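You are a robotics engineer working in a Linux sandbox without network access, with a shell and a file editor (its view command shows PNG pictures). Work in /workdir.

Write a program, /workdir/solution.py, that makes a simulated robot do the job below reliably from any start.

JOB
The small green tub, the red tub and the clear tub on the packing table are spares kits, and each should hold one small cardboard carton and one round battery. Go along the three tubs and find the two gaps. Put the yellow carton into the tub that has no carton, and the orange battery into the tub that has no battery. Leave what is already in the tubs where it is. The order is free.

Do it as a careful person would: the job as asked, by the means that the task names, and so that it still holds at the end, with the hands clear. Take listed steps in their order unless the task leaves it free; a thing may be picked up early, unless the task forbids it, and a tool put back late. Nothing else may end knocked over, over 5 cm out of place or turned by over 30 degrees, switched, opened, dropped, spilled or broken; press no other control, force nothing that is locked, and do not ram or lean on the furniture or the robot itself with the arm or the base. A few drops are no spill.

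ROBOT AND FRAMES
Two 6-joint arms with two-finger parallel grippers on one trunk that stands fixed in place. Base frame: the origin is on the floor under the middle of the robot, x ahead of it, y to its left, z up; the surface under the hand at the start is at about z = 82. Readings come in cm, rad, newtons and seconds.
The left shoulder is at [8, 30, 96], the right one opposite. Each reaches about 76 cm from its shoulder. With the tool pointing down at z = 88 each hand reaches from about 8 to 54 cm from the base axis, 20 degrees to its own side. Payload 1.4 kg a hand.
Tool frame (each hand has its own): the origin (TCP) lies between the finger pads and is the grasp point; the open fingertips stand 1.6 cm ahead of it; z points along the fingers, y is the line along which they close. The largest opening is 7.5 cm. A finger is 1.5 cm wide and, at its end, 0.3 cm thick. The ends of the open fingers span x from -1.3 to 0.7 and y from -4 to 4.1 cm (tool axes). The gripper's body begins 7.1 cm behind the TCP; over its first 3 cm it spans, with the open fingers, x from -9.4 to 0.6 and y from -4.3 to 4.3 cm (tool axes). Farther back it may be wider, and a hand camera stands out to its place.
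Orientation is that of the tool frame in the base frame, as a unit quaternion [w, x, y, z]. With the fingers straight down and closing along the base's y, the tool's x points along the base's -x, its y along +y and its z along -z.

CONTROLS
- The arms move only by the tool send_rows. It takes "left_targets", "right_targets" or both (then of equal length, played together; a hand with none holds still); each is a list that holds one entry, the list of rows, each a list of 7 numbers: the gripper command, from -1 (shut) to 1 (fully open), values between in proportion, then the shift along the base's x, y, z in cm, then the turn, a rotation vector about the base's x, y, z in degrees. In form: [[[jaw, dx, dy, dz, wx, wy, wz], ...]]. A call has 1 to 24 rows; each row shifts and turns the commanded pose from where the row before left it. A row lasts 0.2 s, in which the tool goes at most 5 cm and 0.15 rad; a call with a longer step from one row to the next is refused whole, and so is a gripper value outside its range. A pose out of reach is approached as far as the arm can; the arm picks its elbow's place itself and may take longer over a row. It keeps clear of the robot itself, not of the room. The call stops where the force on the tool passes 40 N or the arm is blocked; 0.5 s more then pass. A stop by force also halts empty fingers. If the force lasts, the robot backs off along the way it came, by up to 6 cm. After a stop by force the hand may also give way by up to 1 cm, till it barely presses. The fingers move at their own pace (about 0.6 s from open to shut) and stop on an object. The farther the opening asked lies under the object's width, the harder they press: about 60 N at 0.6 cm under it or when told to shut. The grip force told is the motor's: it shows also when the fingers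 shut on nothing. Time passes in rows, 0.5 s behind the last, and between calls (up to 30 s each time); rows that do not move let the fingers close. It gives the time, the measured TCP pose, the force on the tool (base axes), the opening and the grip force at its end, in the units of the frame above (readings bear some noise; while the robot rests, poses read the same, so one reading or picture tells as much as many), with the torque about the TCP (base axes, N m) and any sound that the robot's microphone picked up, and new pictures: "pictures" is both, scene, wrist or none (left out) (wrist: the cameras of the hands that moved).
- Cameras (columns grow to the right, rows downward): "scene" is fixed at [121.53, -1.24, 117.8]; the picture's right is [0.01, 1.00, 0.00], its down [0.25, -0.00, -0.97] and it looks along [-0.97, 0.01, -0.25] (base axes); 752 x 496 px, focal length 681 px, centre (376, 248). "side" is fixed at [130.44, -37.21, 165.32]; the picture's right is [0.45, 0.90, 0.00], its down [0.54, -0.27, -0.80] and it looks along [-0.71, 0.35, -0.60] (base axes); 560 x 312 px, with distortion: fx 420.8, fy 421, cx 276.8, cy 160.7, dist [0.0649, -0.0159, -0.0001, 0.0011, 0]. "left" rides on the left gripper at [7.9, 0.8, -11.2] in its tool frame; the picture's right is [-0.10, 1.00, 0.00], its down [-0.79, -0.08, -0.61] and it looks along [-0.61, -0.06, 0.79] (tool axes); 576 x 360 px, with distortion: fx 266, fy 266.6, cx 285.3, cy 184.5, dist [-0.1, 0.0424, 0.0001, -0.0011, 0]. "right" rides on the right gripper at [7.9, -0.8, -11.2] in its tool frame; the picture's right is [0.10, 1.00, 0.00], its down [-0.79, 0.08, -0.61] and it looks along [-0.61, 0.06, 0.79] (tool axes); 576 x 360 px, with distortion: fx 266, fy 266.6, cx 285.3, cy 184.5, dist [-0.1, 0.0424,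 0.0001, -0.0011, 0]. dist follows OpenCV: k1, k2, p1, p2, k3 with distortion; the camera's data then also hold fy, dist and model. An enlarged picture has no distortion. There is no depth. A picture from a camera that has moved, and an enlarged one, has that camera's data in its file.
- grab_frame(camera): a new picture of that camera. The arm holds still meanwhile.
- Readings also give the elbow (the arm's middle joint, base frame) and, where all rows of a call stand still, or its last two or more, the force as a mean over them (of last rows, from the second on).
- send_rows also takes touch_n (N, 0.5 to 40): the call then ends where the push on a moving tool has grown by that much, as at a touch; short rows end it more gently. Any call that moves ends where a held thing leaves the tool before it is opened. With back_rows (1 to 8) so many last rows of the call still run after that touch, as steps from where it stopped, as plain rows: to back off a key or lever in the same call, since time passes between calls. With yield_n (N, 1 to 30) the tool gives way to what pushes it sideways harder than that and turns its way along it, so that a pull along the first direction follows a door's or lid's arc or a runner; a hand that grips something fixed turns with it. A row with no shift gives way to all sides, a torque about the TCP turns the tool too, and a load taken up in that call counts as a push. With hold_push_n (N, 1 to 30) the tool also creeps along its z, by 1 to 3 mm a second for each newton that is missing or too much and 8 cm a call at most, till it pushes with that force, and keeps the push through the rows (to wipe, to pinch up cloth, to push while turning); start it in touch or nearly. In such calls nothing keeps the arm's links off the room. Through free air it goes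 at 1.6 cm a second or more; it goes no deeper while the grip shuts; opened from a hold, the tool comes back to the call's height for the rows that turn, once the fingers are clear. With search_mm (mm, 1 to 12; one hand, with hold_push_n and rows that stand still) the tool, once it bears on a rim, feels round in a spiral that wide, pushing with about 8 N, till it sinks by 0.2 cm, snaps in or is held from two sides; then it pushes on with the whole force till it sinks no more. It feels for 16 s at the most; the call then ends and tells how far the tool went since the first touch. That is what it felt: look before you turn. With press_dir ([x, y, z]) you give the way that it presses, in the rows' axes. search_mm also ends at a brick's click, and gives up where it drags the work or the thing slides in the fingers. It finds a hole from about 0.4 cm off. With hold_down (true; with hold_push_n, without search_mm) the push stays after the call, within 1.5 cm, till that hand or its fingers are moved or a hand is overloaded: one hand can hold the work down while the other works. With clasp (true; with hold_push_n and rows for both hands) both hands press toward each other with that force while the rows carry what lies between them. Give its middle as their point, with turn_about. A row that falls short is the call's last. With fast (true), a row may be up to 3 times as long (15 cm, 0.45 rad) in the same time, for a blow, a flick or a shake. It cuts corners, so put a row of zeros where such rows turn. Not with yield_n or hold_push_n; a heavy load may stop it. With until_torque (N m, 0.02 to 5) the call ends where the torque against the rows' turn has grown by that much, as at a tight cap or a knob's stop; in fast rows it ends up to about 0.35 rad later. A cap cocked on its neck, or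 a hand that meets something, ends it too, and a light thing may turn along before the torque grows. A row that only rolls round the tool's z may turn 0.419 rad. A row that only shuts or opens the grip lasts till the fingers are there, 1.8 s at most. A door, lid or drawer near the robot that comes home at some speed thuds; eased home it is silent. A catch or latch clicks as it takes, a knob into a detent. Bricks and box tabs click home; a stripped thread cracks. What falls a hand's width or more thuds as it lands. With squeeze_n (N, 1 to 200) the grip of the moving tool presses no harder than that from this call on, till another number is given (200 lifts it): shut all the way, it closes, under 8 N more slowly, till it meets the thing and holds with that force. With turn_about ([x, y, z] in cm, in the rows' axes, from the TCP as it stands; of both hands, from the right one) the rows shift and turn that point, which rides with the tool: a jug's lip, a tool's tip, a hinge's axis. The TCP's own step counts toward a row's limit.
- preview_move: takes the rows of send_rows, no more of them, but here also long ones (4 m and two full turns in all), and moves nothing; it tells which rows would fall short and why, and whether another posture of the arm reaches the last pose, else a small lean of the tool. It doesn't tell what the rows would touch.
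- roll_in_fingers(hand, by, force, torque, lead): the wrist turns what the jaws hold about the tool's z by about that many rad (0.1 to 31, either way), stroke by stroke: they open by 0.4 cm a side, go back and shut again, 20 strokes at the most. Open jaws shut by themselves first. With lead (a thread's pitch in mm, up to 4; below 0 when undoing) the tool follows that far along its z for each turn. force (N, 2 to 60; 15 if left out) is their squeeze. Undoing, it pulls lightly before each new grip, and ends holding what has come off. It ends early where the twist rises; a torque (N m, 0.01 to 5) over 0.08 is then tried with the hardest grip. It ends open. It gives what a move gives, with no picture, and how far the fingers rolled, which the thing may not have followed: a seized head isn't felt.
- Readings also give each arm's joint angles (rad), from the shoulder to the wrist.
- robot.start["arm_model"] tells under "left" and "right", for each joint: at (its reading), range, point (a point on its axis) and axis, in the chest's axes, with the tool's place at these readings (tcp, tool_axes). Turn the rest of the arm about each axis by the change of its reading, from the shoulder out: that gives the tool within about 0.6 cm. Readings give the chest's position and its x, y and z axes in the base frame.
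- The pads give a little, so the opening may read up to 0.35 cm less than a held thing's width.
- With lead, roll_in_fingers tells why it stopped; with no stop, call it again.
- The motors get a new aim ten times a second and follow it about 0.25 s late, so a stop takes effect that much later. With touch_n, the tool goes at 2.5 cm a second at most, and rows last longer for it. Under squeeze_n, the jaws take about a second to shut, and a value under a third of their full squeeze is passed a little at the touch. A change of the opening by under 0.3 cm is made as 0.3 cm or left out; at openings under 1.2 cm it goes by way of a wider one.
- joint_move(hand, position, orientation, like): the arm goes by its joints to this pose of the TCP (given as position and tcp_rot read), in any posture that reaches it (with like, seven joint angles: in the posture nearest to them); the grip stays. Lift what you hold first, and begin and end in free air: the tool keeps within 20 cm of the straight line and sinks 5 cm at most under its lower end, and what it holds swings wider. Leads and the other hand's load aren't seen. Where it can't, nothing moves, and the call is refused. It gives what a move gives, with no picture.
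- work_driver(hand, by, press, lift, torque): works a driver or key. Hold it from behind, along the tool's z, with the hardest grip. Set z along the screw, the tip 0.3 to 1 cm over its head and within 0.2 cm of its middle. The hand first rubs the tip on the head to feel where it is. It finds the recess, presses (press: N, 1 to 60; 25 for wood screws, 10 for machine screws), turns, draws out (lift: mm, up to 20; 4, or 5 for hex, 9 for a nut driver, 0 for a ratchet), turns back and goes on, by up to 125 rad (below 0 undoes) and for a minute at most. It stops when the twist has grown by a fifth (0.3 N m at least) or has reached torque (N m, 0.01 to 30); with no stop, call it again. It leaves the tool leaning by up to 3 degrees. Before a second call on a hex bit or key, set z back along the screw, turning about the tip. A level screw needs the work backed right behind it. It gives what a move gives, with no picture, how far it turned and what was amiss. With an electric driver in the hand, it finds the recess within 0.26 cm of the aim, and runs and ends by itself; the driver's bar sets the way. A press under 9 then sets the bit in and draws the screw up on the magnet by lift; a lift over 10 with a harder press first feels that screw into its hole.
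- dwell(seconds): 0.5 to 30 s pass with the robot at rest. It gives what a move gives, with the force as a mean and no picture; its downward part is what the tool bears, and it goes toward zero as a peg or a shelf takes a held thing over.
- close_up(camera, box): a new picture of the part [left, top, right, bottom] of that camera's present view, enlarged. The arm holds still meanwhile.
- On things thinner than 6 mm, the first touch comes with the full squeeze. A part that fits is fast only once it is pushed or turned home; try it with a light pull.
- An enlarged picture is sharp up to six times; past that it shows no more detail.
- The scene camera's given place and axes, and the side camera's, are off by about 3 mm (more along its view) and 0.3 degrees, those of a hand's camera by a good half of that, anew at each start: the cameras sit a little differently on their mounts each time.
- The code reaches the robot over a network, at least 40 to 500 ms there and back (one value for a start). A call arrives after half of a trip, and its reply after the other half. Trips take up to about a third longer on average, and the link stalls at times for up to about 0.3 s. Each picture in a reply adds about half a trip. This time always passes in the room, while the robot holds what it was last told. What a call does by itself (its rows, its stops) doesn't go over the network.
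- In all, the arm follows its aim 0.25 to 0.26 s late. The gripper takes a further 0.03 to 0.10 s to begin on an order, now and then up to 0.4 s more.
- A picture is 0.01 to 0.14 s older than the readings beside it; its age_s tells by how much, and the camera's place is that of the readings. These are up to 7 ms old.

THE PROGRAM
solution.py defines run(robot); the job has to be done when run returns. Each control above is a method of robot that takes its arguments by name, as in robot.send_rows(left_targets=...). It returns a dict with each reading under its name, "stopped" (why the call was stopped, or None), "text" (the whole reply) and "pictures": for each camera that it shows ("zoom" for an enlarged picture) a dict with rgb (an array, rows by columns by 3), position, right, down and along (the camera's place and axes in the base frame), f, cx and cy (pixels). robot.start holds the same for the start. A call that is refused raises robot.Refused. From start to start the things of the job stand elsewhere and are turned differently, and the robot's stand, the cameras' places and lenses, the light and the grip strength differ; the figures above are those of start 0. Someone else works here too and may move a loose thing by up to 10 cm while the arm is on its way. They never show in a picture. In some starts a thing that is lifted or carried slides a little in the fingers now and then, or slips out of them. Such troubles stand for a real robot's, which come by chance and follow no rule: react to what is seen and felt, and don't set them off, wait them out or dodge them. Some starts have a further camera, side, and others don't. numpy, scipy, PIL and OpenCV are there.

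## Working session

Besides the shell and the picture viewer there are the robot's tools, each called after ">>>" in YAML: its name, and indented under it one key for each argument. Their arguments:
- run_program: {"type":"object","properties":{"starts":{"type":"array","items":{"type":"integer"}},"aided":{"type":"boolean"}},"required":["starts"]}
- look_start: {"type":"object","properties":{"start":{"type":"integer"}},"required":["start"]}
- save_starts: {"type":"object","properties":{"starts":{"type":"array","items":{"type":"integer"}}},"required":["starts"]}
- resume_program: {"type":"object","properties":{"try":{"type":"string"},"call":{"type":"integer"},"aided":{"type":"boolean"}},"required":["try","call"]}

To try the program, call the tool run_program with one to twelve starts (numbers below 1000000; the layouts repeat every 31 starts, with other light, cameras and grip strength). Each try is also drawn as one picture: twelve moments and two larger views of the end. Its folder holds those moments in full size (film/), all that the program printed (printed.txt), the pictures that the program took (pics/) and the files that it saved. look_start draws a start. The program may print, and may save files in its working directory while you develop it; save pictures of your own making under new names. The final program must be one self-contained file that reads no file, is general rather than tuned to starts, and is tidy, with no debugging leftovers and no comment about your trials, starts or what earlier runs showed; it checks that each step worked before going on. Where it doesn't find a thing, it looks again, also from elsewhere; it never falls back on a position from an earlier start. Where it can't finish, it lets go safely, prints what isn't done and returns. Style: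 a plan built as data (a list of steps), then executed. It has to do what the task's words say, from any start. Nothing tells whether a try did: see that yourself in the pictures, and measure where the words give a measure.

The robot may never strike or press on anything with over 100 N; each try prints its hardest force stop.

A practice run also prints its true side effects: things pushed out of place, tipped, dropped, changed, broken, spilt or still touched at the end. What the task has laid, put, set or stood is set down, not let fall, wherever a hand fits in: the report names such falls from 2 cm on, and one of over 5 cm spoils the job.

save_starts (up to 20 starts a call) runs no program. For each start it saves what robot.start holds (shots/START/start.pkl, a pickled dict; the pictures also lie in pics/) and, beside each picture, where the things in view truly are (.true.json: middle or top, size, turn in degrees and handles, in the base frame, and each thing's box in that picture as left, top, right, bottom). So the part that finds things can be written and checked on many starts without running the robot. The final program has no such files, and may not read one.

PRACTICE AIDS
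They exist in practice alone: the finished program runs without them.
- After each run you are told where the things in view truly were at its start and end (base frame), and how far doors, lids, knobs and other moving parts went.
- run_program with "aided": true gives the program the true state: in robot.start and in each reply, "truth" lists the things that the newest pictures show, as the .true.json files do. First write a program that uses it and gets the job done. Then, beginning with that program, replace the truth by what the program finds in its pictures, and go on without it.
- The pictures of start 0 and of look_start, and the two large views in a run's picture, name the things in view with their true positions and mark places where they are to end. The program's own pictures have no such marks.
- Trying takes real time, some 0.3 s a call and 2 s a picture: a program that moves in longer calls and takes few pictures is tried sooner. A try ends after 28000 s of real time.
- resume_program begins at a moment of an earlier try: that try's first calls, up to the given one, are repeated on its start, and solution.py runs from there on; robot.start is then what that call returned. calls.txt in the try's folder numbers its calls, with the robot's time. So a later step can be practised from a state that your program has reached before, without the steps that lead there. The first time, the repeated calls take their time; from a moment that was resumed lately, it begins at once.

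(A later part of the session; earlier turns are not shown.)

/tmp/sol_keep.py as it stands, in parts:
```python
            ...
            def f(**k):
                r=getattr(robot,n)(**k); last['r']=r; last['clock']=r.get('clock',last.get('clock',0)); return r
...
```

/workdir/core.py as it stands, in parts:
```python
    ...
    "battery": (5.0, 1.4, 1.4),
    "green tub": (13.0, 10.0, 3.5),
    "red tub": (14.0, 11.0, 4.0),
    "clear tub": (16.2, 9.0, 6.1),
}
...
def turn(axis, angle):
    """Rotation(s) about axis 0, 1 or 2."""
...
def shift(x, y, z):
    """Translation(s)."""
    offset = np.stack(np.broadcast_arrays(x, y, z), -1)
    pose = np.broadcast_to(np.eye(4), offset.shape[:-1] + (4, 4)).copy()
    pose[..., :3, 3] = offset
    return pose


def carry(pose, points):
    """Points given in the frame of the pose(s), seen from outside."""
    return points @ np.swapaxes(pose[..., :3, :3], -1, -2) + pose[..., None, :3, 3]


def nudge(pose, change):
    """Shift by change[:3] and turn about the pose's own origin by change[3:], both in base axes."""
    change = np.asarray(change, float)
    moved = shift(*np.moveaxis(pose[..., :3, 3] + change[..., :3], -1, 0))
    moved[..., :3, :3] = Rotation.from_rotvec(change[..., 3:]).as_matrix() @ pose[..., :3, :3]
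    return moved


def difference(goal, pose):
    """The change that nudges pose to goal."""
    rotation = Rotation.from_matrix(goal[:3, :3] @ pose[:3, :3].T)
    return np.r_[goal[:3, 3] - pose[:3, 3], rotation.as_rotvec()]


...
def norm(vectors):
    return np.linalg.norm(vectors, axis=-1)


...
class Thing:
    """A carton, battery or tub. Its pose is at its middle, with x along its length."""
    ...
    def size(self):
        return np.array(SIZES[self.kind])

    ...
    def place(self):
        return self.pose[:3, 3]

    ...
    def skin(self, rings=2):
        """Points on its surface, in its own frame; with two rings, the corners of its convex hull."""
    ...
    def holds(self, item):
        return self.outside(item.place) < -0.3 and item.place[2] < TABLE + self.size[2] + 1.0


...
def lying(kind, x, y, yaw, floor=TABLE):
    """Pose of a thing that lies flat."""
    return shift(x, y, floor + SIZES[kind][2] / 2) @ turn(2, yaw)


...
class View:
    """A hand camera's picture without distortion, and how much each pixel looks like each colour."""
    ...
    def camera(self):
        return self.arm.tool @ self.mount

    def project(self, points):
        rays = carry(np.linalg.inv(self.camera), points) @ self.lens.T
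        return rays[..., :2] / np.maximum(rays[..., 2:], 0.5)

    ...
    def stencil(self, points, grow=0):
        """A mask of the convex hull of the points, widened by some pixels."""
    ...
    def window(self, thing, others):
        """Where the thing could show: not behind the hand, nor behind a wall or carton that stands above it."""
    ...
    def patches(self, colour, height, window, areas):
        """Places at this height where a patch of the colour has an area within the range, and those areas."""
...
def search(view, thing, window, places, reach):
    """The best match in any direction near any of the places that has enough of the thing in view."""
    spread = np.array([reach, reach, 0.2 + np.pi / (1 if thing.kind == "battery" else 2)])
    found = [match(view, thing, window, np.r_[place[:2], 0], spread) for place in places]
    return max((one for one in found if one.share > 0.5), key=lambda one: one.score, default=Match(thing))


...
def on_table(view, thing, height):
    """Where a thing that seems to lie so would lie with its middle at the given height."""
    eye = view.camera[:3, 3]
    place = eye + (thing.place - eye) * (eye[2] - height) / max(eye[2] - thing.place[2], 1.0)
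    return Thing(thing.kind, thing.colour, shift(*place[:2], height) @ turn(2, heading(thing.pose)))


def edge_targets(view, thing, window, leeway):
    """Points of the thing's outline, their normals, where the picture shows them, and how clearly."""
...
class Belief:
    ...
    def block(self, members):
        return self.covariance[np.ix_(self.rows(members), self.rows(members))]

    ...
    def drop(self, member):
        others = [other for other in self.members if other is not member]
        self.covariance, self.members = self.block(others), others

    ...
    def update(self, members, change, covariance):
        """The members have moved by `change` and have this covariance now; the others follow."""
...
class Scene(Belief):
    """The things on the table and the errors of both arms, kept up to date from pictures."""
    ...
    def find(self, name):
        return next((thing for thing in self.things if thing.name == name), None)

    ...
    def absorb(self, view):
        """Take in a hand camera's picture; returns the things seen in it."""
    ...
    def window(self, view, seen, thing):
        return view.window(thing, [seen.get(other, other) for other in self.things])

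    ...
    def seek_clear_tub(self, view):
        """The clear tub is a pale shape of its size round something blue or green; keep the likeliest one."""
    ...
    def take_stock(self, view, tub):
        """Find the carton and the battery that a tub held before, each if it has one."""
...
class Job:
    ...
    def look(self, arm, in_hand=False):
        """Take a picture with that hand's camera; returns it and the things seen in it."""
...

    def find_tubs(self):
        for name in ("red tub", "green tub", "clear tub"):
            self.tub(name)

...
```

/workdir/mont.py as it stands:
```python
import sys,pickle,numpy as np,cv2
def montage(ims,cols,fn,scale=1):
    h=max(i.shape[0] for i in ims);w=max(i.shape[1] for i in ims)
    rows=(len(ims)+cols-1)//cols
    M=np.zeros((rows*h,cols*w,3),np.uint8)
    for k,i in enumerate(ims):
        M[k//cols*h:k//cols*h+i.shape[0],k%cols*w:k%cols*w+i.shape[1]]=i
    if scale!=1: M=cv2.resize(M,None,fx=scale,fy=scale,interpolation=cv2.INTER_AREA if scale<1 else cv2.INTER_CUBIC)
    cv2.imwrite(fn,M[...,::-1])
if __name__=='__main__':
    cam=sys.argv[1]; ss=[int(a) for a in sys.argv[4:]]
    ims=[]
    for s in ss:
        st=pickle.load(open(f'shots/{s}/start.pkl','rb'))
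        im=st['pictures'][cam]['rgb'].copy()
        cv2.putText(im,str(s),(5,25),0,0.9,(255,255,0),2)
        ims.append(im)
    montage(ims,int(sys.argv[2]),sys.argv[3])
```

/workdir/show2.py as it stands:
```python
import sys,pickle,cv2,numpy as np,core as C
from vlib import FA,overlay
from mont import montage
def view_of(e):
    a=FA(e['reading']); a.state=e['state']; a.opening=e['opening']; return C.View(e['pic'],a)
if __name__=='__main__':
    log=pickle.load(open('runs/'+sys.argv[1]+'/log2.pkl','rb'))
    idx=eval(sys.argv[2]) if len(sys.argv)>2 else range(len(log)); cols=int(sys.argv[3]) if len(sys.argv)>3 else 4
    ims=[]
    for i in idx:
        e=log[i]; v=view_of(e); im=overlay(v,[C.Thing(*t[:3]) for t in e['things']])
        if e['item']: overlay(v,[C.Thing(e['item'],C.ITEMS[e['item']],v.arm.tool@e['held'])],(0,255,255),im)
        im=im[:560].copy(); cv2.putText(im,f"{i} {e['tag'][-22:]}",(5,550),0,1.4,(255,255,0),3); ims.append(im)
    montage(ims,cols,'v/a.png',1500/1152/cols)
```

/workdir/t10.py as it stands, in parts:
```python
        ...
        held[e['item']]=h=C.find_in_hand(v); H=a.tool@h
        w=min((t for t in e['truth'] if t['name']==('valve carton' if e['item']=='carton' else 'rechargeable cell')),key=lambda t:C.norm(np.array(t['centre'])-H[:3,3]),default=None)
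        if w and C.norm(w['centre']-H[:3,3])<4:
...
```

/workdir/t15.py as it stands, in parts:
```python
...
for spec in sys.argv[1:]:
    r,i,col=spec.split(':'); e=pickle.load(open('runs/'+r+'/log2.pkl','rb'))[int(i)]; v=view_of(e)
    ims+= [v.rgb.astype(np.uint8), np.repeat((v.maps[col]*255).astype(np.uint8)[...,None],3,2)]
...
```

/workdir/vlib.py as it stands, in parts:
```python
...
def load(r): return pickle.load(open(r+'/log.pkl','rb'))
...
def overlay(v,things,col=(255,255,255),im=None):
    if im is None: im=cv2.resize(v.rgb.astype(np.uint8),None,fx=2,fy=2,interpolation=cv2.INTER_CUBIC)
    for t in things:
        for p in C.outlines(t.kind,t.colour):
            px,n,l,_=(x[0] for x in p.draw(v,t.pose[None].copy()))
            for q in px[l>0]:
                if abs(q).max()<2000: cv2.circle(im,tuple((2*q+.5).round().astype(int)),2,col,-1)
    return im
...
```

View /workdir/v/a.png

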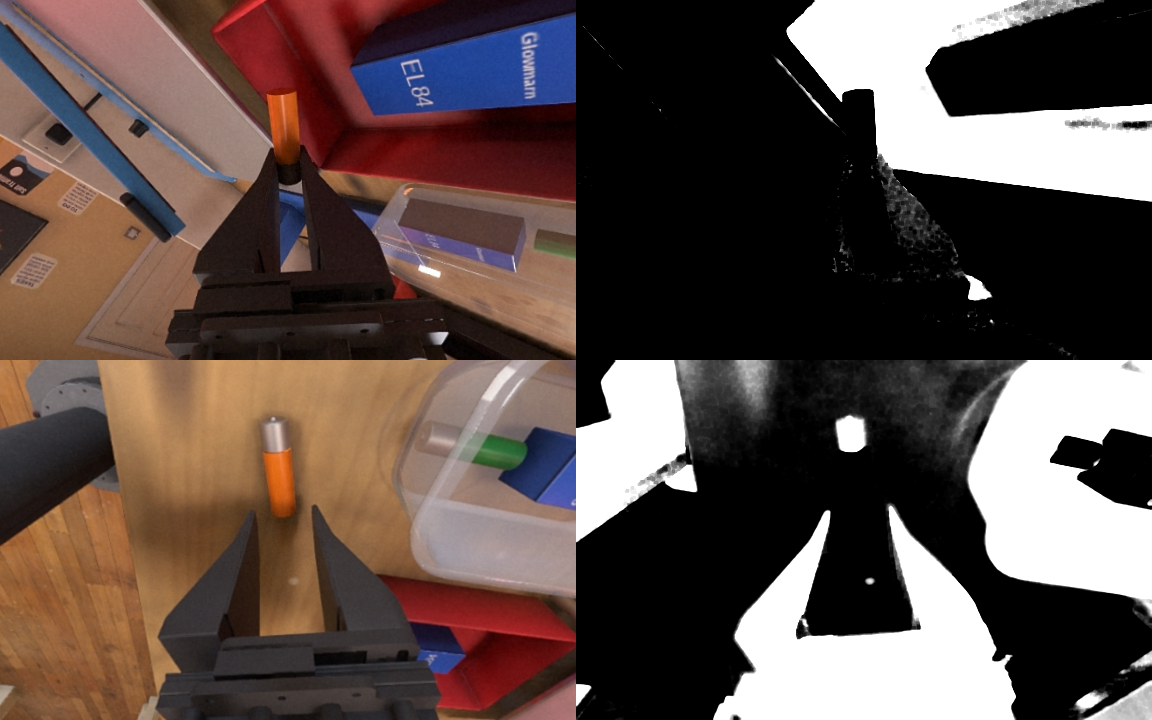

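```bash
cd /workdir; cat > replay.py <<'EOF'
"""Replay a logged run's pictures through Scene; yields per look."""
import sys,pickle,glob,cv2,numpy as np,core as C,devlib as D
from vlib import overlay
np.set_printoptions(precision=2,suppress=True,linewidth=200)
class A:
    def __init__(s,side,reading): s.side=side; s.reading=reading; s.state=np.zeros(6); s.opening=0; s.item=s.held=None
    tool=property(lambda s:C.nudge(s.reading,s.state))
def replay(run,upto=999,hook=None):
    log=pickle.load(open('runs/'+run+'/log2.pkl','rb'))
    arms={h:A(h,C.shift(39.8,y,88.5)@C.DOWN) for h,y in(('left',30),('right',-30))}
    sc=C.Scene(list(arms.values())); order=list(C.TUBS); prev=None
    for i,e in enumerate(log[:upto+1]):
        a=arms[e['side']]; a.reading=e['reading']; a.opening=e['opening']
        was=[C.Thing(*t[:3]) for t in e['before']]
        for kind,col in C.ITEMS.items():
            nm=f'{col} {kind}'; t=sc.find(nm); w=[x for x in was if x.name==nm]
            if e['item']==kind and t: sc.drop(t)
            if w and not t and prev and prev['item']==kind: sc.add(w[0],C.LANDING_DOUBT)
        a.item=e['item'] and C.Thing(e['item'],C.ITEMS[e['item']],np.eye(4)); a.held=e['held']
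        v=C.View(e['pic'],a)
        if a.item: v.open*=1-v.stencil(C.carry(a.tool@a.held,a.item.skin()),8)
        if hook and i==upto: hook(sc,v,e)
        seen=sc.absorb(v)
        if 'find_tubs' in e['tag'] and sc.find('red tub') and sc.find('green tub') and len([t for t in was if t.is_tub])>=2: sc.seek_clear_tub(v); sc.absorb(v)
        if e['tag'].endswith('inspect'):
            tubs=[t for t in sc.things if t.is_tub]; tgt=C.carry(a.tool,np.array([[-1,0,18.]]))[0]
            tub=min(tubs,key=lambda t:C.norm(t.place-tgt))
            if tub.kind=='clear tub': sc.seek_clear_tub(v); sc.absorb(v)
            sc.take_stock(v,tub); sc.absorb(v)
        prev=e
        yield i,e,sc,v,seen
EOF
cat > t16.py <<'EOF'
from replay import *
from mont import montage
ims=[]
def hook(sc,v,e):
    al,si=sc.align,sc.sight
    ims.append(overlay(v,[t for t in sc.things if t.is_tub]))
    def align(view):
        r=al(view); print('align',view.arm.state,'->',r,np.sqrt(np.diag(sc.block([view.arm])))); return r
    def sight(view):
        ims.append(overlay(v,[t for t in sc.things if t.is_tub]))
        r=si(view); print({t.name:c.place-t.place for t,c in r.items()}); ims.append(overlay(v,list(r.values()))); return r
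    sc.align,sc.sight=align,sight
for i,e,sc,v,seen in replay(sys.argv[1],int(sys.argv[2]),hook): pass
print(v.arm.state, sc.find('red tub').state); ims.append(overlay(v,[t for t in sc.things if t.is_tub]))
montage(ims,2,'v/a.png',.6)
EOF
time python t16.py 011_start44 26
```

```text
align [0.01 0.16 0.06 0.04 0.04 0.07] -> [-0.16 -0.38 -1.    0.01  0.05  0.09] [0.44 0.44 0.44 0.02 0.03 0.03]
{'red tub': array([-0.08,  0.03,  0.04]), 'blue carton': array([-0.  ,  0.36, -0.32])}
[ 0.31 -0.08 -1.19 -0.    0.05  0.08] [66.58  9.72  0.  ]
real	0m17.510s
user	0m19.435s
sys	0m0.176s
```

View /workdir/v/a.png

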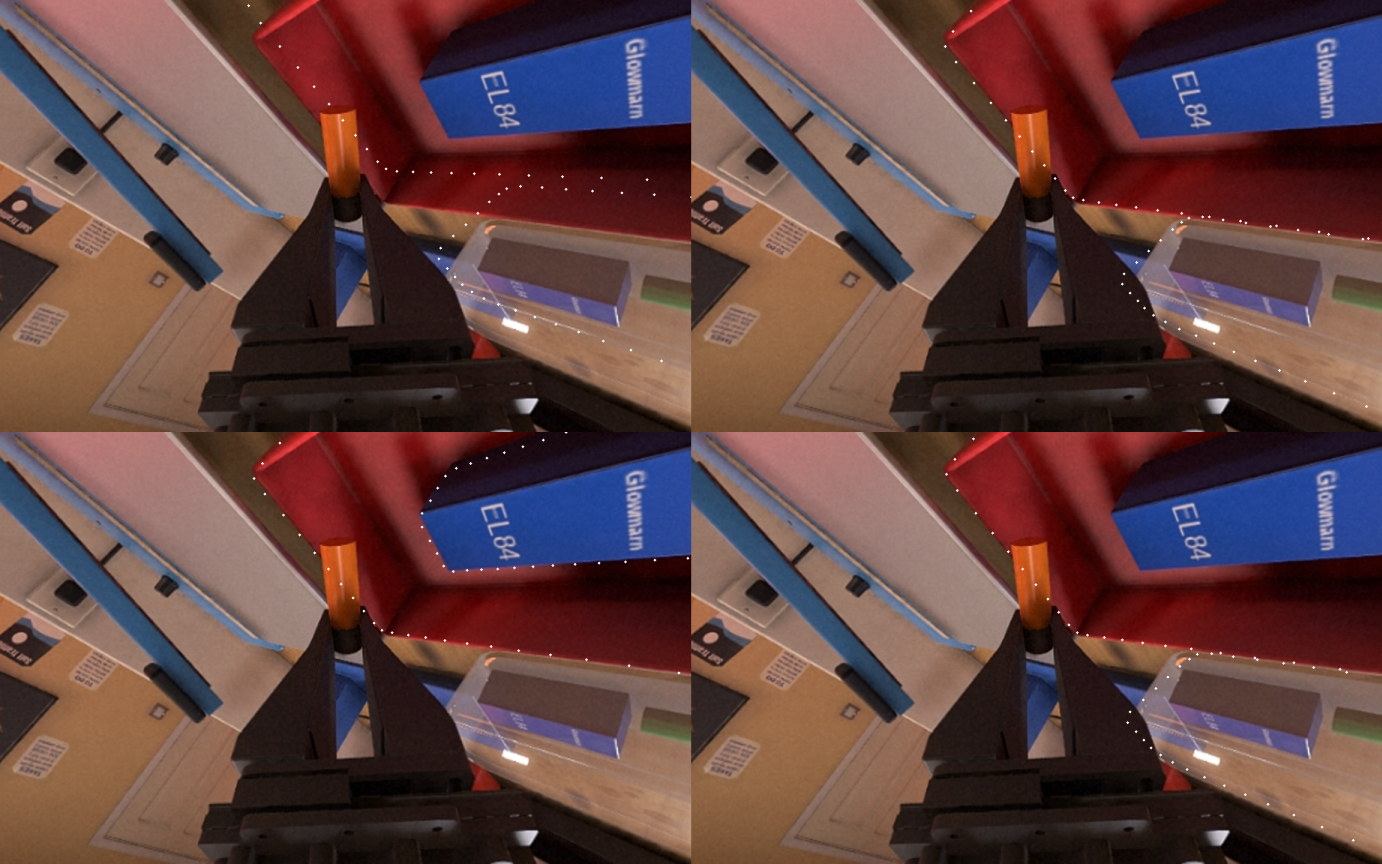

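```bash
cd /workdir; cat > t17.py <<'EOF'
import sys,pickle,glob,numpy as np,core as C
np.set_printoptions(precision=2,suppress=True,linewidth=200)
rows=[];jumps=[]
for r in sorted(sum([glob.glob('runs/'+a+'*/log2.pkl') for a in sys.argv[1:]],[])):
  prev={}
  for i,e in enumerate(pickle.load(open(r,'rb'))):
    root=np.array([8,30 if e['side']=='left' else -30]); p=e['reading'][:2,3]-root; az=np.arctan2(p[1],p[0]); R=C.turn(2,-az)[:3,:3]
    s=np.r_[R@e['state'][:3],np.degrees(R@e['state'][3:])]
    if e['tag'].endswith('descend'): rows.append([C.norm(p),*s])
    if e['tag'].endswith(('set_down','pick')) and e['side'] in prev and C.norm(prev[e['side']]['reading'][:3,3]-e['reading'][:3,3])>8:
        d=e['state']-e['state0']; jumps.append(np.r_[R@d[:3],np.degrees(R@d[3:])])
    prev[e['side']]=e
rows=np.array(rows)
for lo,hi in((30,42),(42,50),(50,57),(57,62),(62,80)):
    k=rows[(rows[:,0]>lo)&(rows[:,0]<=hi)]; print(lo,hi,len(k),'mean',k[:,1:].mean(0),'sd',k[:,1:].std(0),'zmin',k[:,3].min().round(2))
j=np.array(jumps); print('jumps',len(j),j.mean(0),j.std(0),abs(j).max(0))
EOF
python t17.py 009 010 011
```

```text
30 42 19 mean [-0.04  0.14  0.21  0.19 -1.24  0.69] sd [0.12 0.3  0.24 1.25 2.32 1.6 ] zmin -0.28
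42 50 51 mean [-0.15  0.04  0.01 -0.52  0.36  0.02] sd [0.24 0.39 0.3  1.77 2.37 1.51] zmin -0.75
50 57 38 mean [-0.08 -0.07 -0.11 -0.29  0.72  0.6 ] sd [0.17 0.28 0.39 1.67 1.62 1.42] zmin -0.87
57 62 42 mean [-0.04 -0.06  0.01  0.45  0.33  0.12] sd [0.19 0.36 0.74 1.8  2.51 1.31] zmin -1.56
62 80 58 mean [-0.13  0.1   0.01 -0.01  0.45  0.54] sd [0.24 0.34 0.63 1.9  2.05 1.85] zmin -1.12
jumps 92 [ 0.07 -0.08 -0.08 -0.02  0.32  0.02] [0.21 0.36 0.39 1.08 0.6  0.5 ] [0.51 1.82 1.23 7.42 1.68 2.19]
```

```bash
cd /workdir; cat > t18.py <<'EOF'
# measure apparent battery width along its length in in-hand pictures vs. the model's
import sys,pickle,glob,cv2,numpy as np,core as C
from show2 import view_of
np.set_printoptions(precision=1,suppress=True,linewidth=200)
for r in sorted(sum([glob.glob('runs/'+a+'*/log2.pkl') for a in sys.argv[1:]],[])):
  s=r[5:-9]
  for i,e in enumerate(pickle.load(open(r,'rb'))):
    if e['in_hand'] and e['truth'] and e['item']=='battery':
        v=view_of(e); a=v.arm; it=C.Thing('battery','orange',a.tool@e['held'])
        w=min((t for t in e['truth'] if t['name']=='rechargeable cell'),key=lambda t:C.norm(np.array(t['centre'])-it.place),default=None)
        if not w or C.norm(w['centre']-it.place)>4: continue
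        P,N,T,W=C.edge_targets(v,it,v.open,0.2); body=(P[:,0]<1.01)&(abs(N[:,0])>.8)
        d=C.dot(T-v.project(C.carry(it.pose,P)),N)
        L,R=body&(N[:,0]<0),body&(N[:,0]>0)
        if L.sum() and R.sum():
            z=C.carry(it.pose,it.skin())[:,2]; f=w['foot_top_z']
            s+=f" |{i} n{L.sum()},{R.sum()} dw {np.median(d[L])+np.median(d[R]):+.1f} f{z.min()-f[0]:+.1f} h{np.ptp(z)-np.ptp(f):+.1f} sw{np.degrees(C.difference(e['held'],e['held0'])[4]):.0f}"
  print(s)
EOF
python t18.py 009 010 011
```

```text
009_start28
010_start14 |22 n1,1 dw -4.3 f-0.0 h+0.0 sw1
010_start17 |20 n2,1 dw -0.9 f+0.1 h-0.2 sw-1 |21 n1,1 dw -0.8 f+2.4 h-2.2 sw-0 |22 n1,1 dw -0.1 f+2.1 h-1.5 sw1 |30 n1,1 dw -0.6 f+1.8 h-1.1 sw-0 |34 n1,2 dw -0.5 f+1.1 h-0.4 sw17
010_start20 |20 n7,7 dw +1.0 f+0.1 h-0.0 sw-1 |21 n8,7 dw +0.2 f+0.3 h-0.3 sw-0
010_start22 |21 n1,1 dw -4.5 f+0.0 h-0.1 sw-1
010_start23 |20 n7,7 dw +0.1 f-0.2 h+0.2 sw2 |21 n7,7 dw +0.3 f+0.2 h-0.2 sw-1
010_start25 |22 n7,7 dw -0.2 f-0.2 h+0.0 sw-1 |23 n7,8 dw -0.0 f+0.2 h-0.2 sw-0
010_start30 |20 n2,1 dw -0.2 f-0.1 h+0.1 sw-1 |21 n4,2 dw -0.9 f+0.2 h-0.2 sw-0
010_start6 |21 n3,8 dw -2.5 f+0.3 h+0.0 sw-1 |22 n3,3 dw +0.5 f+0.0 h-0.1 sw-0
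011_start33 |20 n5,4 dw -0.1 f+0.1 h+0.1 sw-3 |21 n3,6 dw -1.7 f-0.3 h+0.5 sw-15
011_start34
011_start35 |20 n7,7 dw -0.1 f-0.2 h+0.4 sw4 |21 n6,6 dw -0.6 f+0.4 h-0.6 sw-9
011_start38 |26 n8,3 dw -2.2 f+0.0 h-0.1 sw-0 |27 n5,2 dw -3.0 f+0.3 h-0.3 sw-0
011_start39 |20 n6,6 dw +0.2 f-0.2 h+0.6 sw7 |21 n7,7 dw -0.5 f+0.1 h-0.5 sw-7
011_start40 |20 n6,6 dw -0.4 f+0.1 h+0.3 sw-6 |21 n7,7 dw -0.9 f+0.6 h-0.5 sw6
011_start41 |20 n3,3 dw -0.8 f-0.6 h+0.8 sw-12 |21 n7,1 dw -6.6 f+0.6 h-1.0 sw20
011_start42 |22 n7,7 dw -0.0 f+0.1 h-0.1 sw-1 |23 n9,7 dw -6.7 f+0.1 h+0.3 sw-14
011_start43 |23 n3,3 dw +0.2 f-0.3 h+0.3 sw-4
011_start44 |20 n8,7 dw -1.4 f+0.9 h+0.0 sw-60 |25 n7,7 dw -0.7 f-0.1 h+0.5 sw6 |26 n6,6 dw +0.2 f+2.4 h-0.7 sw-6 |28 n6,6 dw -0.2 f+1.9 h-0.6 sw-0
011_start46 |24 n7,7 dw -0.9 f-0.3 h+1.2 sw14 |25 n7,7 dw -1.4 f+2.1 h-1.7 sw9 |29 n7,7 dw -1.2 f+1.8 h-1.6 sw10
011_start47 |20 n7,7 dw +0.5 f+0.1 h-0.1 sw-0 |21 n8,8 dw +0.7 f+0.3 h-0.5 sw3
```

```bash
cd /workdir; cat runs/010_start17/printed.txt; grep -E "best_of|held change" runs/010_start17/events.txt | tail -12 | cut -c1-150; cat > t19.py <<'EOF'
import sys,pickle,cv2,numpy as np,core as C
from show2 import view_of
from vlib import overlay
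ims=[]
for spec in sys.argv[1:]:
    r,ii=spec.split(':'); log=pickle.load(open('runs/'+r+'/log2.pkl','rb'))
    for i in eval(ii):
        e=log[i]; v=view_of(e); im=cv2.resize((255*(v.rgb/255)**.7).astype(np.uint8),None,fx=2,fy=2,interpolation=cv2.INTER_CUBIC)
        overlay(v,[C.Thing(e['item'],C.ITEMS[e['item']],v.arm.tool@e['held'])],(0,255,255),im); ims.append(im[150:500,480:670])
cv2.imwrite('v/a.png',np.hstack(ims)[...,::-1])
EOF
python t19.py "010_start17:[20,21,22,30,34]" "010_start14:[22]" "010_start30:[21]" "011_start42:[23]"
```

```text
267s Going again: the orange battery is held up above the floor.
304s Going again: the orange battery is held up above the floor.
339s Going again: the orange battery is held up above the floor.
363s Going again: the orange battery is held up above the floor.
looks 39 real 998
 201.3    best_of cost 4.7 [-1.3   0.62  0.05  2.43  4.71  0.23 -1.52  0.24  0.73  0.77]
 250.5    held change [0.31 0.05 0.26] [ 0. -1. -0.] opening 1.29
 250.5    best_of cost 3.0 [ 4.88  0.52 -1.56  0.22  0.72  0.53]
 263.8    held change [ 0.02 -0.    0.03] [ 0. -0. -0.] opening 1.29
 271.3    best_of cost 2.7 [ 3.67  0.93 -1.78  0.44  0.76  0.1 ]
 277.7    held change [-0.01 -0.    0.  ] [0. 1. 0.] opening 1.27
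 309.2    best_of cost 1.9 [ 3.41  1.   -1.68  0.43  0.73  0.11]
 315.2    held change [0. 0. 0.] [0. 0. 0.] opening 1.27
 344.1    best_of cost 2.4 [ 3.76  0.92 -1.75  0.44  0.76  0.12]
 350.1    held change [ 0.04 -0.03  0.  ] [ 0. -0. -0.] opening 1.27
 368.3    best_of cost 2.5 [ 3.7   0.96 -1.76  0.44  0.76  0.1 ]
 373.2    held change [ 0.64 -0.06  0.36] [ 0. 17.  0.] opening 1.27
```

View /workdir/v/a.png

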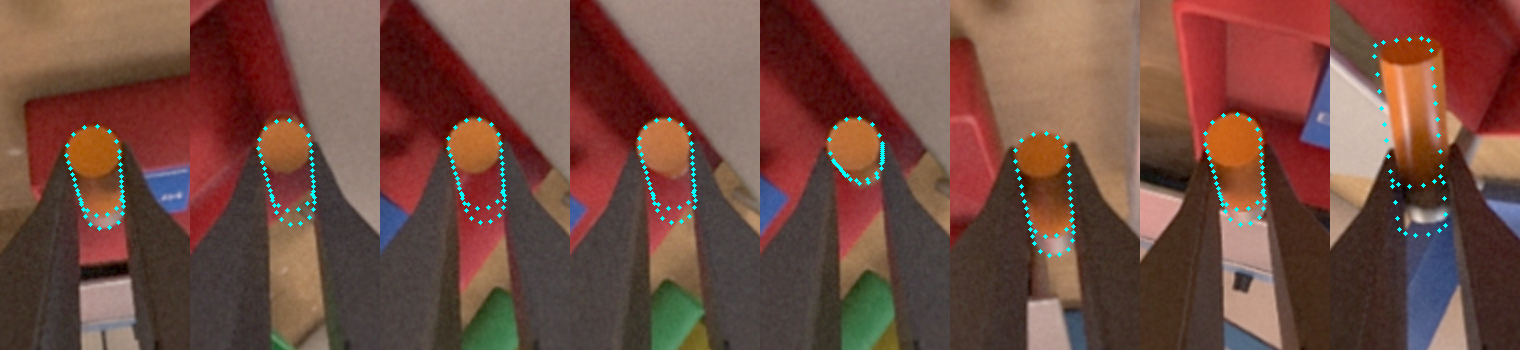

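```bash
cd /workdir; rm -rf src_bak2; cp -r src src_bak2; cp core.py core_old.py; cat > t20.py <<'EOF'
# replay logs; report battery direction errors, target dropped in descend, relative errors at set-down
from replay import *
tot=[]
for r in sorted(sum([glob.glob('runs/'+a+'*/log2.pkl') for a in sys.argv[1:]],[])):
    run=r[5:-9]; s=run; TR={}
    for i,e,sc,v,seen in replay(run):
        TR.update({t['name']:t for t in e['truth'] or [] if 'tub' in t['name']})
        b=sc.find('orange battery')
        if b in seen and e['truth']:
            w=min((t for t in e['truth'] if t['name']=='rechargeable cell'),key=lambda t:C.norm(np.array(t['centre'])-b.place),default=None)
            if w and C.norm(b.place-v.arm.tool[:3,3])<20 and abs(b.place[0]-w['centre'][0])+abs(b.place[1]-w['centre'][1])>1.2: s+=f" b{i}:{b.place[:2]-w['centre'][:2]}"
        if e['tag'].endswith('pick>descend'):
            near=[t for t in sc.things if t.colour in('yellow','orange') and C.norm(t.place-v.arm.tool[:3,3])<7]
            if not near: s+=f' LOST{i}'
        if 'set_down' in e['tag'] and e['truth']:
            nm='green tub' if e['item']=='carton' else 'red tub'; t=sc.find(nm)
            w=min(TR.values(),key=lambda x:C.norm(np.array(x['centre'])-t.place)) if t else None
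            H=v.arm.tool@e['held']; h=min((x for x in e['truth'] if x['name']==('valve carton' if e['item']=='carton' else 'rechargeable cell')),key=lambda x:C.norm(np.array(x['centre'])-H[:3,3]),default=None)
            if t and h and C.norm(h['centre']-H[:3,3])<4:
                d=(H[:3,3]-t.place)-(np.array(h['centre'])-w['centre']); tot.append(d)
                if C.norm(d)>1.3: s+=f' rel{i}:{d}'
            elif not t: s+=f' NOTUB{i}'
    print(s,flush=True)
tot=np.array(tot); print(len(tot),'rms',np.sqrt((tot**2).mean(0)),'median',np.median(C.norm(tot)))
EOF
(python t20.py 011 > /tmp/old011.txt 2>&1 &) ; python t20.py 010 > /tmp/old010.txt 2>&1; sleep 100; cat /tmp/old01*.txt
```

```text
010_start14 LOST18
010_start17 rel21:[-0.69 -0.2   1.3 ] rel22:[-0.47 -0.04  1.31] rel23:[-0.54 -0.16  1.22] b38:[ 0.14 -1.15]
010_start20
010_start22
010_start23
010_start25
010_start30
010_start6
66 rms [0.3  0.21 0.55] median 0.3199638349318389
011_start33
011_start34
011_start35
011_start38
011_start39
011_start40
011_start41 rel12:[ 0.43 -1.25  0.33]
011_start42 b12:[10.35 -6.84] b13:[ 0.05 12.45] b14:[ 0.01 12.35]
011_start43
011_start44
011_start46 b0:[ 0.23 -1.66] b1:[ 0.23 -1.69] b5:[ 0.25 -1.13] b17:[ 0.49 -1.43] LOST18 b19:[ 0.14 -1.08] b20:[ 0.17 -1.07] rel25:[0.92 0.32 1.25] rel26:[0.84 0.45 1.65] rel27:[0.64 0.23 1.29] rel28:[0.8  0.39 1.09] rel29:[0.83 0.25 1.02] rel30:[0.68 0.45 1.01]
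011_start47
88 rms [0.36 0.38 0.4 ] median 0.3819673455798088
```

```bash
cd /workdir; cat > t21.py <<'EOF'
import sys,pickle,cv2,numpy as np,core as C
from show2 import view_of
from vlib import overlay
from mont import montage
ims=[]
for spec in sys.argv[1:]:
    r,i,col=spec.split(':'); e=pickle.load(open('runs/'+r+'/log2.pkl','rb'))[int(i)]; v=view_of(e)
    im=overlay(v,[C.Thing(*t[:3]) for t in e['before'] if t[1]==col]); overlay(v,[C.Thing(*t[:3]) for t in e['things'] if t[1]==col],(0,255,255),im)
    m=cv2.resize((np.dstack([v.maps[col],0*v.open,.4*(1-v.open)])*255).astype(np.uint8),None,fx=2,fy=2)
    ims+=[im,m]; print([(t[0],t[1],t[2][:3,3],t[3]) for t in e['things'] if t[1]==col])
montage(ims,2,'v/a.png',.55)
EOF
python t21.py 010_start14:18:orange 011_start42:12:orange 011_start42:13:orange
```

```text
[('battery', 'orange', array([54.58, 12.84, 82.7 ]), 0.8997669816017151)]
[('battery', 'orange', array([63.39,  4.35, 82.7 ]), 0.5586488842964172)]
[('battery', 'orange', array([63.41,  4.29, 82.7 ]), 0.5586488842964172)]
```

View /workdir/v/a.png

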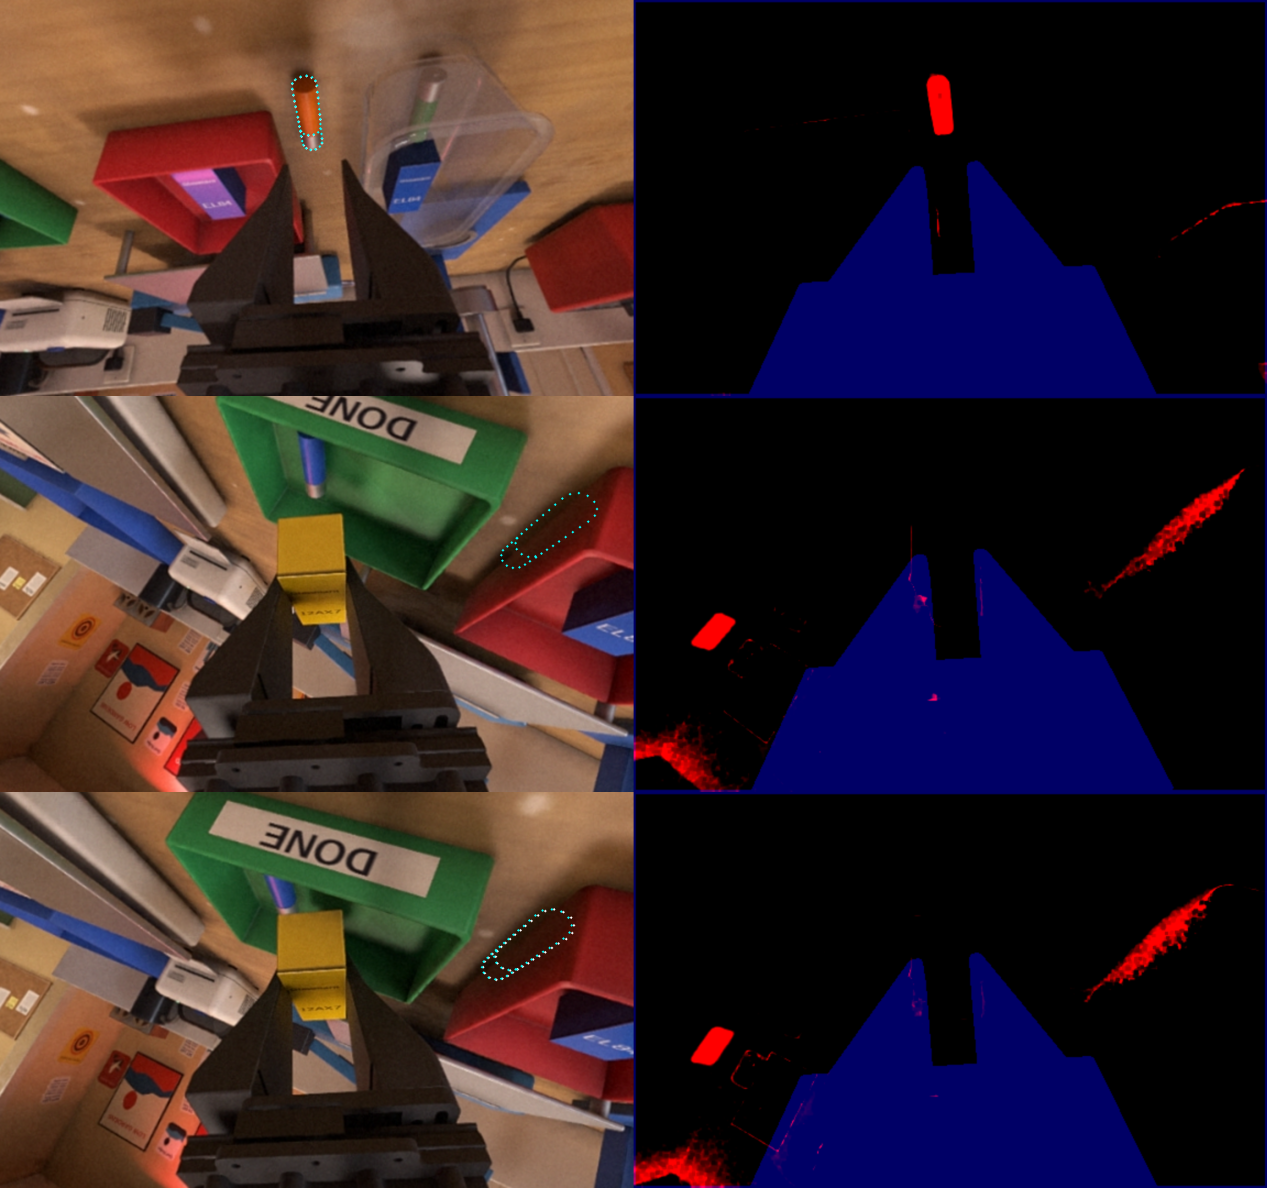

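```bash
cd /workdir; cat > t22.py <<'EOF'
from replay import *
out=[]; cur={}
d0=C.discover
for r in sorted(sum([glob.glob('runs/'+a+'*/log2.pkl') for a in sys.argv[2:]],[])):
    run=r[5:-9]
    for i,e,sc,v,seen in replay(run):
        if not e['truth']: continue
        for kind,col in C.ITEMS.items():
            if e['item']==kind: continue
            m=C.Thing(kind,col,C.lying(kind,0,0,0)); w=v.window(m,sc.things)
            for place,_ in v.patches(col,m.place[2],w,C.PATCH_AREAS[kind]):
                f=C.search(v,m,w,[place],0.3*m.size[0])
                if f.score>0.2:
                    p=C.on_table(v,f.thing,m.place[2]).place
                    d=min([C.norm(p[:2]-t['centre'][:2]) for t in e['truth'] if t['name']==('valve carton' if kind=='carton' else 'rechargeable cell')],default=99)
                    intub=any(t.holds(C.Thing(kind,col,C.shift(*p))) for t in sc.things if t.is_tub)
                    out.append((run,i,e['tag'],kind,d<2.5,intub,f.score,f.share,C.norm(p-v.camera[:3,3])))
pickle.dump(out,open(sys.argv[1],'wb'))
EOF
(python t22.py /tmp/s1.pkl 011_start3 011_start40 011_start41 011_start42 011_start43 > /tmp/e1 2>&1 &) ; python t22.py /tmp/s2.pkl 010 011_start44 011_start46 011_start47; sleep 20; cat /tmp/e1; cat > t23.py <<'EOF'
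import pickle,numpy as np
o=pickle.load(open('/tmp/s1.pkl','rb'))+pickle.load(open('/tmp/s2.pkl','rb'))
np.set_printoptions(precision=2,suppress=True,linewidth=200)
for kind in('carton','battery'):
    print(kind,'false',sorted([(round(x[6],2),x[0][4:],x[1],x[2][-8:]) for x in o if x[3]==kind and not x[4]])[::-1][:10])
    for intub in(0,1):
        for tag in('locate','fill_gap>pick','descend',''):
            s=np.array([x[6] for x in o if x[3]==kind and x[4] and x[5]==intub and x[2].endswith(tag)])
            if len(s): print('  true intub',intub,tag,len(s),np.sort(s)[:8],np.median(s).round(2))
EOF
python t23.py
```

```text
carton false []
  true intub 0 locate 53 [0.66 0.9  0.91 0.93 0.95 0.95 0.95 0.96] 0.98
  true intub 0 fill_gap>pick 23 [0.81 0.83 0.9  0.95 0.96 0.96 0.97 0.97] 0.98
  true intub 0 descend 42 [0.76 0.77 0.77 0.79 0.79 0.84 0.89 0.9 ] 0.98
  true intub 0  153 [0.63 0.66 0.71 0.73 0.76 0.76 0.77 0.77] 0.98
  true intub 1 locate 33 [0.65 0.76 0.77 0.78 0.79 0.79 0.83 0.83] 0.89
  true intub 1 fill_gap>pick 1 [0.86] 0.86
  true intub 1  34 [0.65 0.76 0.77 0.78 0.79 0.79 0.83 0.83] 0.88
battery false [(0.75, 'start40', 8, 'gap>pick'), (0.72, 'start40', 9, '>descend'), (0.71, 'start43', 27, '>descend'), (0.7, 'start42', 11, 'gap>pick'), (0.69, 'start42', 10, '>descend'), (0.68, 'start42', 9, '>descend'), (0.68, 'start42', 8, 'gap>pick'), (0.68, 'start40', 11, 'gap>pick'), (0.63, 'start46', 13, '>descend'), (0.61, 'start25', 8, 'gap>pick')]
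  true intub 0 locate 70 [0.42 0.51 0.66 0.67 0.69 0.72 0.72 0.73] 1.03
  true intub 0 fill_gap>pick 42 [0.59 0.67 0.7  0.71 0.71 0.72 0.72 0.73] 1.03
  true intub 0 descend 64 [0.66 0.67 0.68 0.68 0.69 0.71 0.76 0.77] 1.03
  true intub 0  222 [0.42 0.51 0.59 0.66 0.66 0.67 0.67 0.67] 1.03
  true intub 1 locate 20 [0.73 0.75 0.83 0.85 0.91 0.94 0.95 0.95] 0.99
  true intub 1  20 [0.73 0.75 0.83 0.85 0.91 0.94 0.95 0.95] 0.99
```

```bash
cd /workdir; cat > t24.py <<'EOF'
import sys,pickle,cv2,numpy as np,core as C
from show2 import view_of
from vlib import overlay
from mont import montage
ims=[]
for spec in sys.argv[1:]:
    r,i=spec.split(':'); e=pickle.load(open('runs/'+r+'/log2.pkl','rb'))[int(i)]; v=view_of(e)
    m=C.Thing('battery','orange',C.lying('battery',0,0,0)); w=v.window(m,[C.Thing(*t[:3]) for t in e['things']])
    F=[C.search(v,m,w,[p],1.5) for p,_ in v.patches('orange',82.7,w,C.PATCH_AREAS['battery'])]
    print(spec,[(f.thing.place.round(1),round(f.score,2),round(f.share,2)) for f in F],[t['centre'] for t in e['truth'] if t['name']=='rechargeable cell'])
    ims.append(overlay(v,[f.thing for f in F if f.score>.3],(0,255,255)))
montage(ims,3,'v/a.png',.43)
EOF
python t24.py 011_start40:8 011_start43:27 011_start42:8 011_start46:13 010_start25:8 011_start42:11
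```

```text
011_start40:8 [(array([ 41.7, -25.1,  82.8]), 0.75, 1.0)] [[50.7, 20.2, 82.7], [59.0, -0.1, 83.1], [59.6, 30.0, 83.1]]
011_start43:27 [(array([59. ,  6.8, 82.4]), 0.71, 0.69)] [[54.8, 5.8, 82.7], [60.9, -9.0, 83.1], [59.6, 25.0, 83.1]]
011_start42:8 [(array([ 37.7, -25.6,  82.8]), 0.68, 0.84), (array([ 0. ,  0. , 82.7]), 0.0, 0.0)] [[53.0, 11.2, 82.7], [63.3, -8.2, 83.1], [59.6, 25.0, 83.1]]
011_start46:13 [(array([40.2, 15.7, 82.7]), 0.65, 1.0), (array([77.3, -1.4, 83.3]), 0.34, 0.99), (array([ 62.3, -11.4,  82.4]), 0.31, 0.51)] [[55.2, 19.2, 82.7], [60.8, -4.5, 83.1], [59.6, 30.0, 83.1]]
010_start25:8 [(array([ 36.3, -29.2,  83. ]), 0.41, 0.59), (array([ 38.6, -28.6,  82.7]), 0.61, 1.0)] [[50.9, 8.7, 82.7], [65.1, -8.3, 83.1], [59.6, 20.0, 83.1]]
011_start42:11 [(array([ 37.7, -24.7,  83.3]), 0.71, 0.72), (array([ 0. ,  0. , 82.7]), 0.0, 0.0)] [[53.0, 11.2, 82.7], [63.3, -8.2, 83.1], [59.6, 25.0, 83.1]]
```

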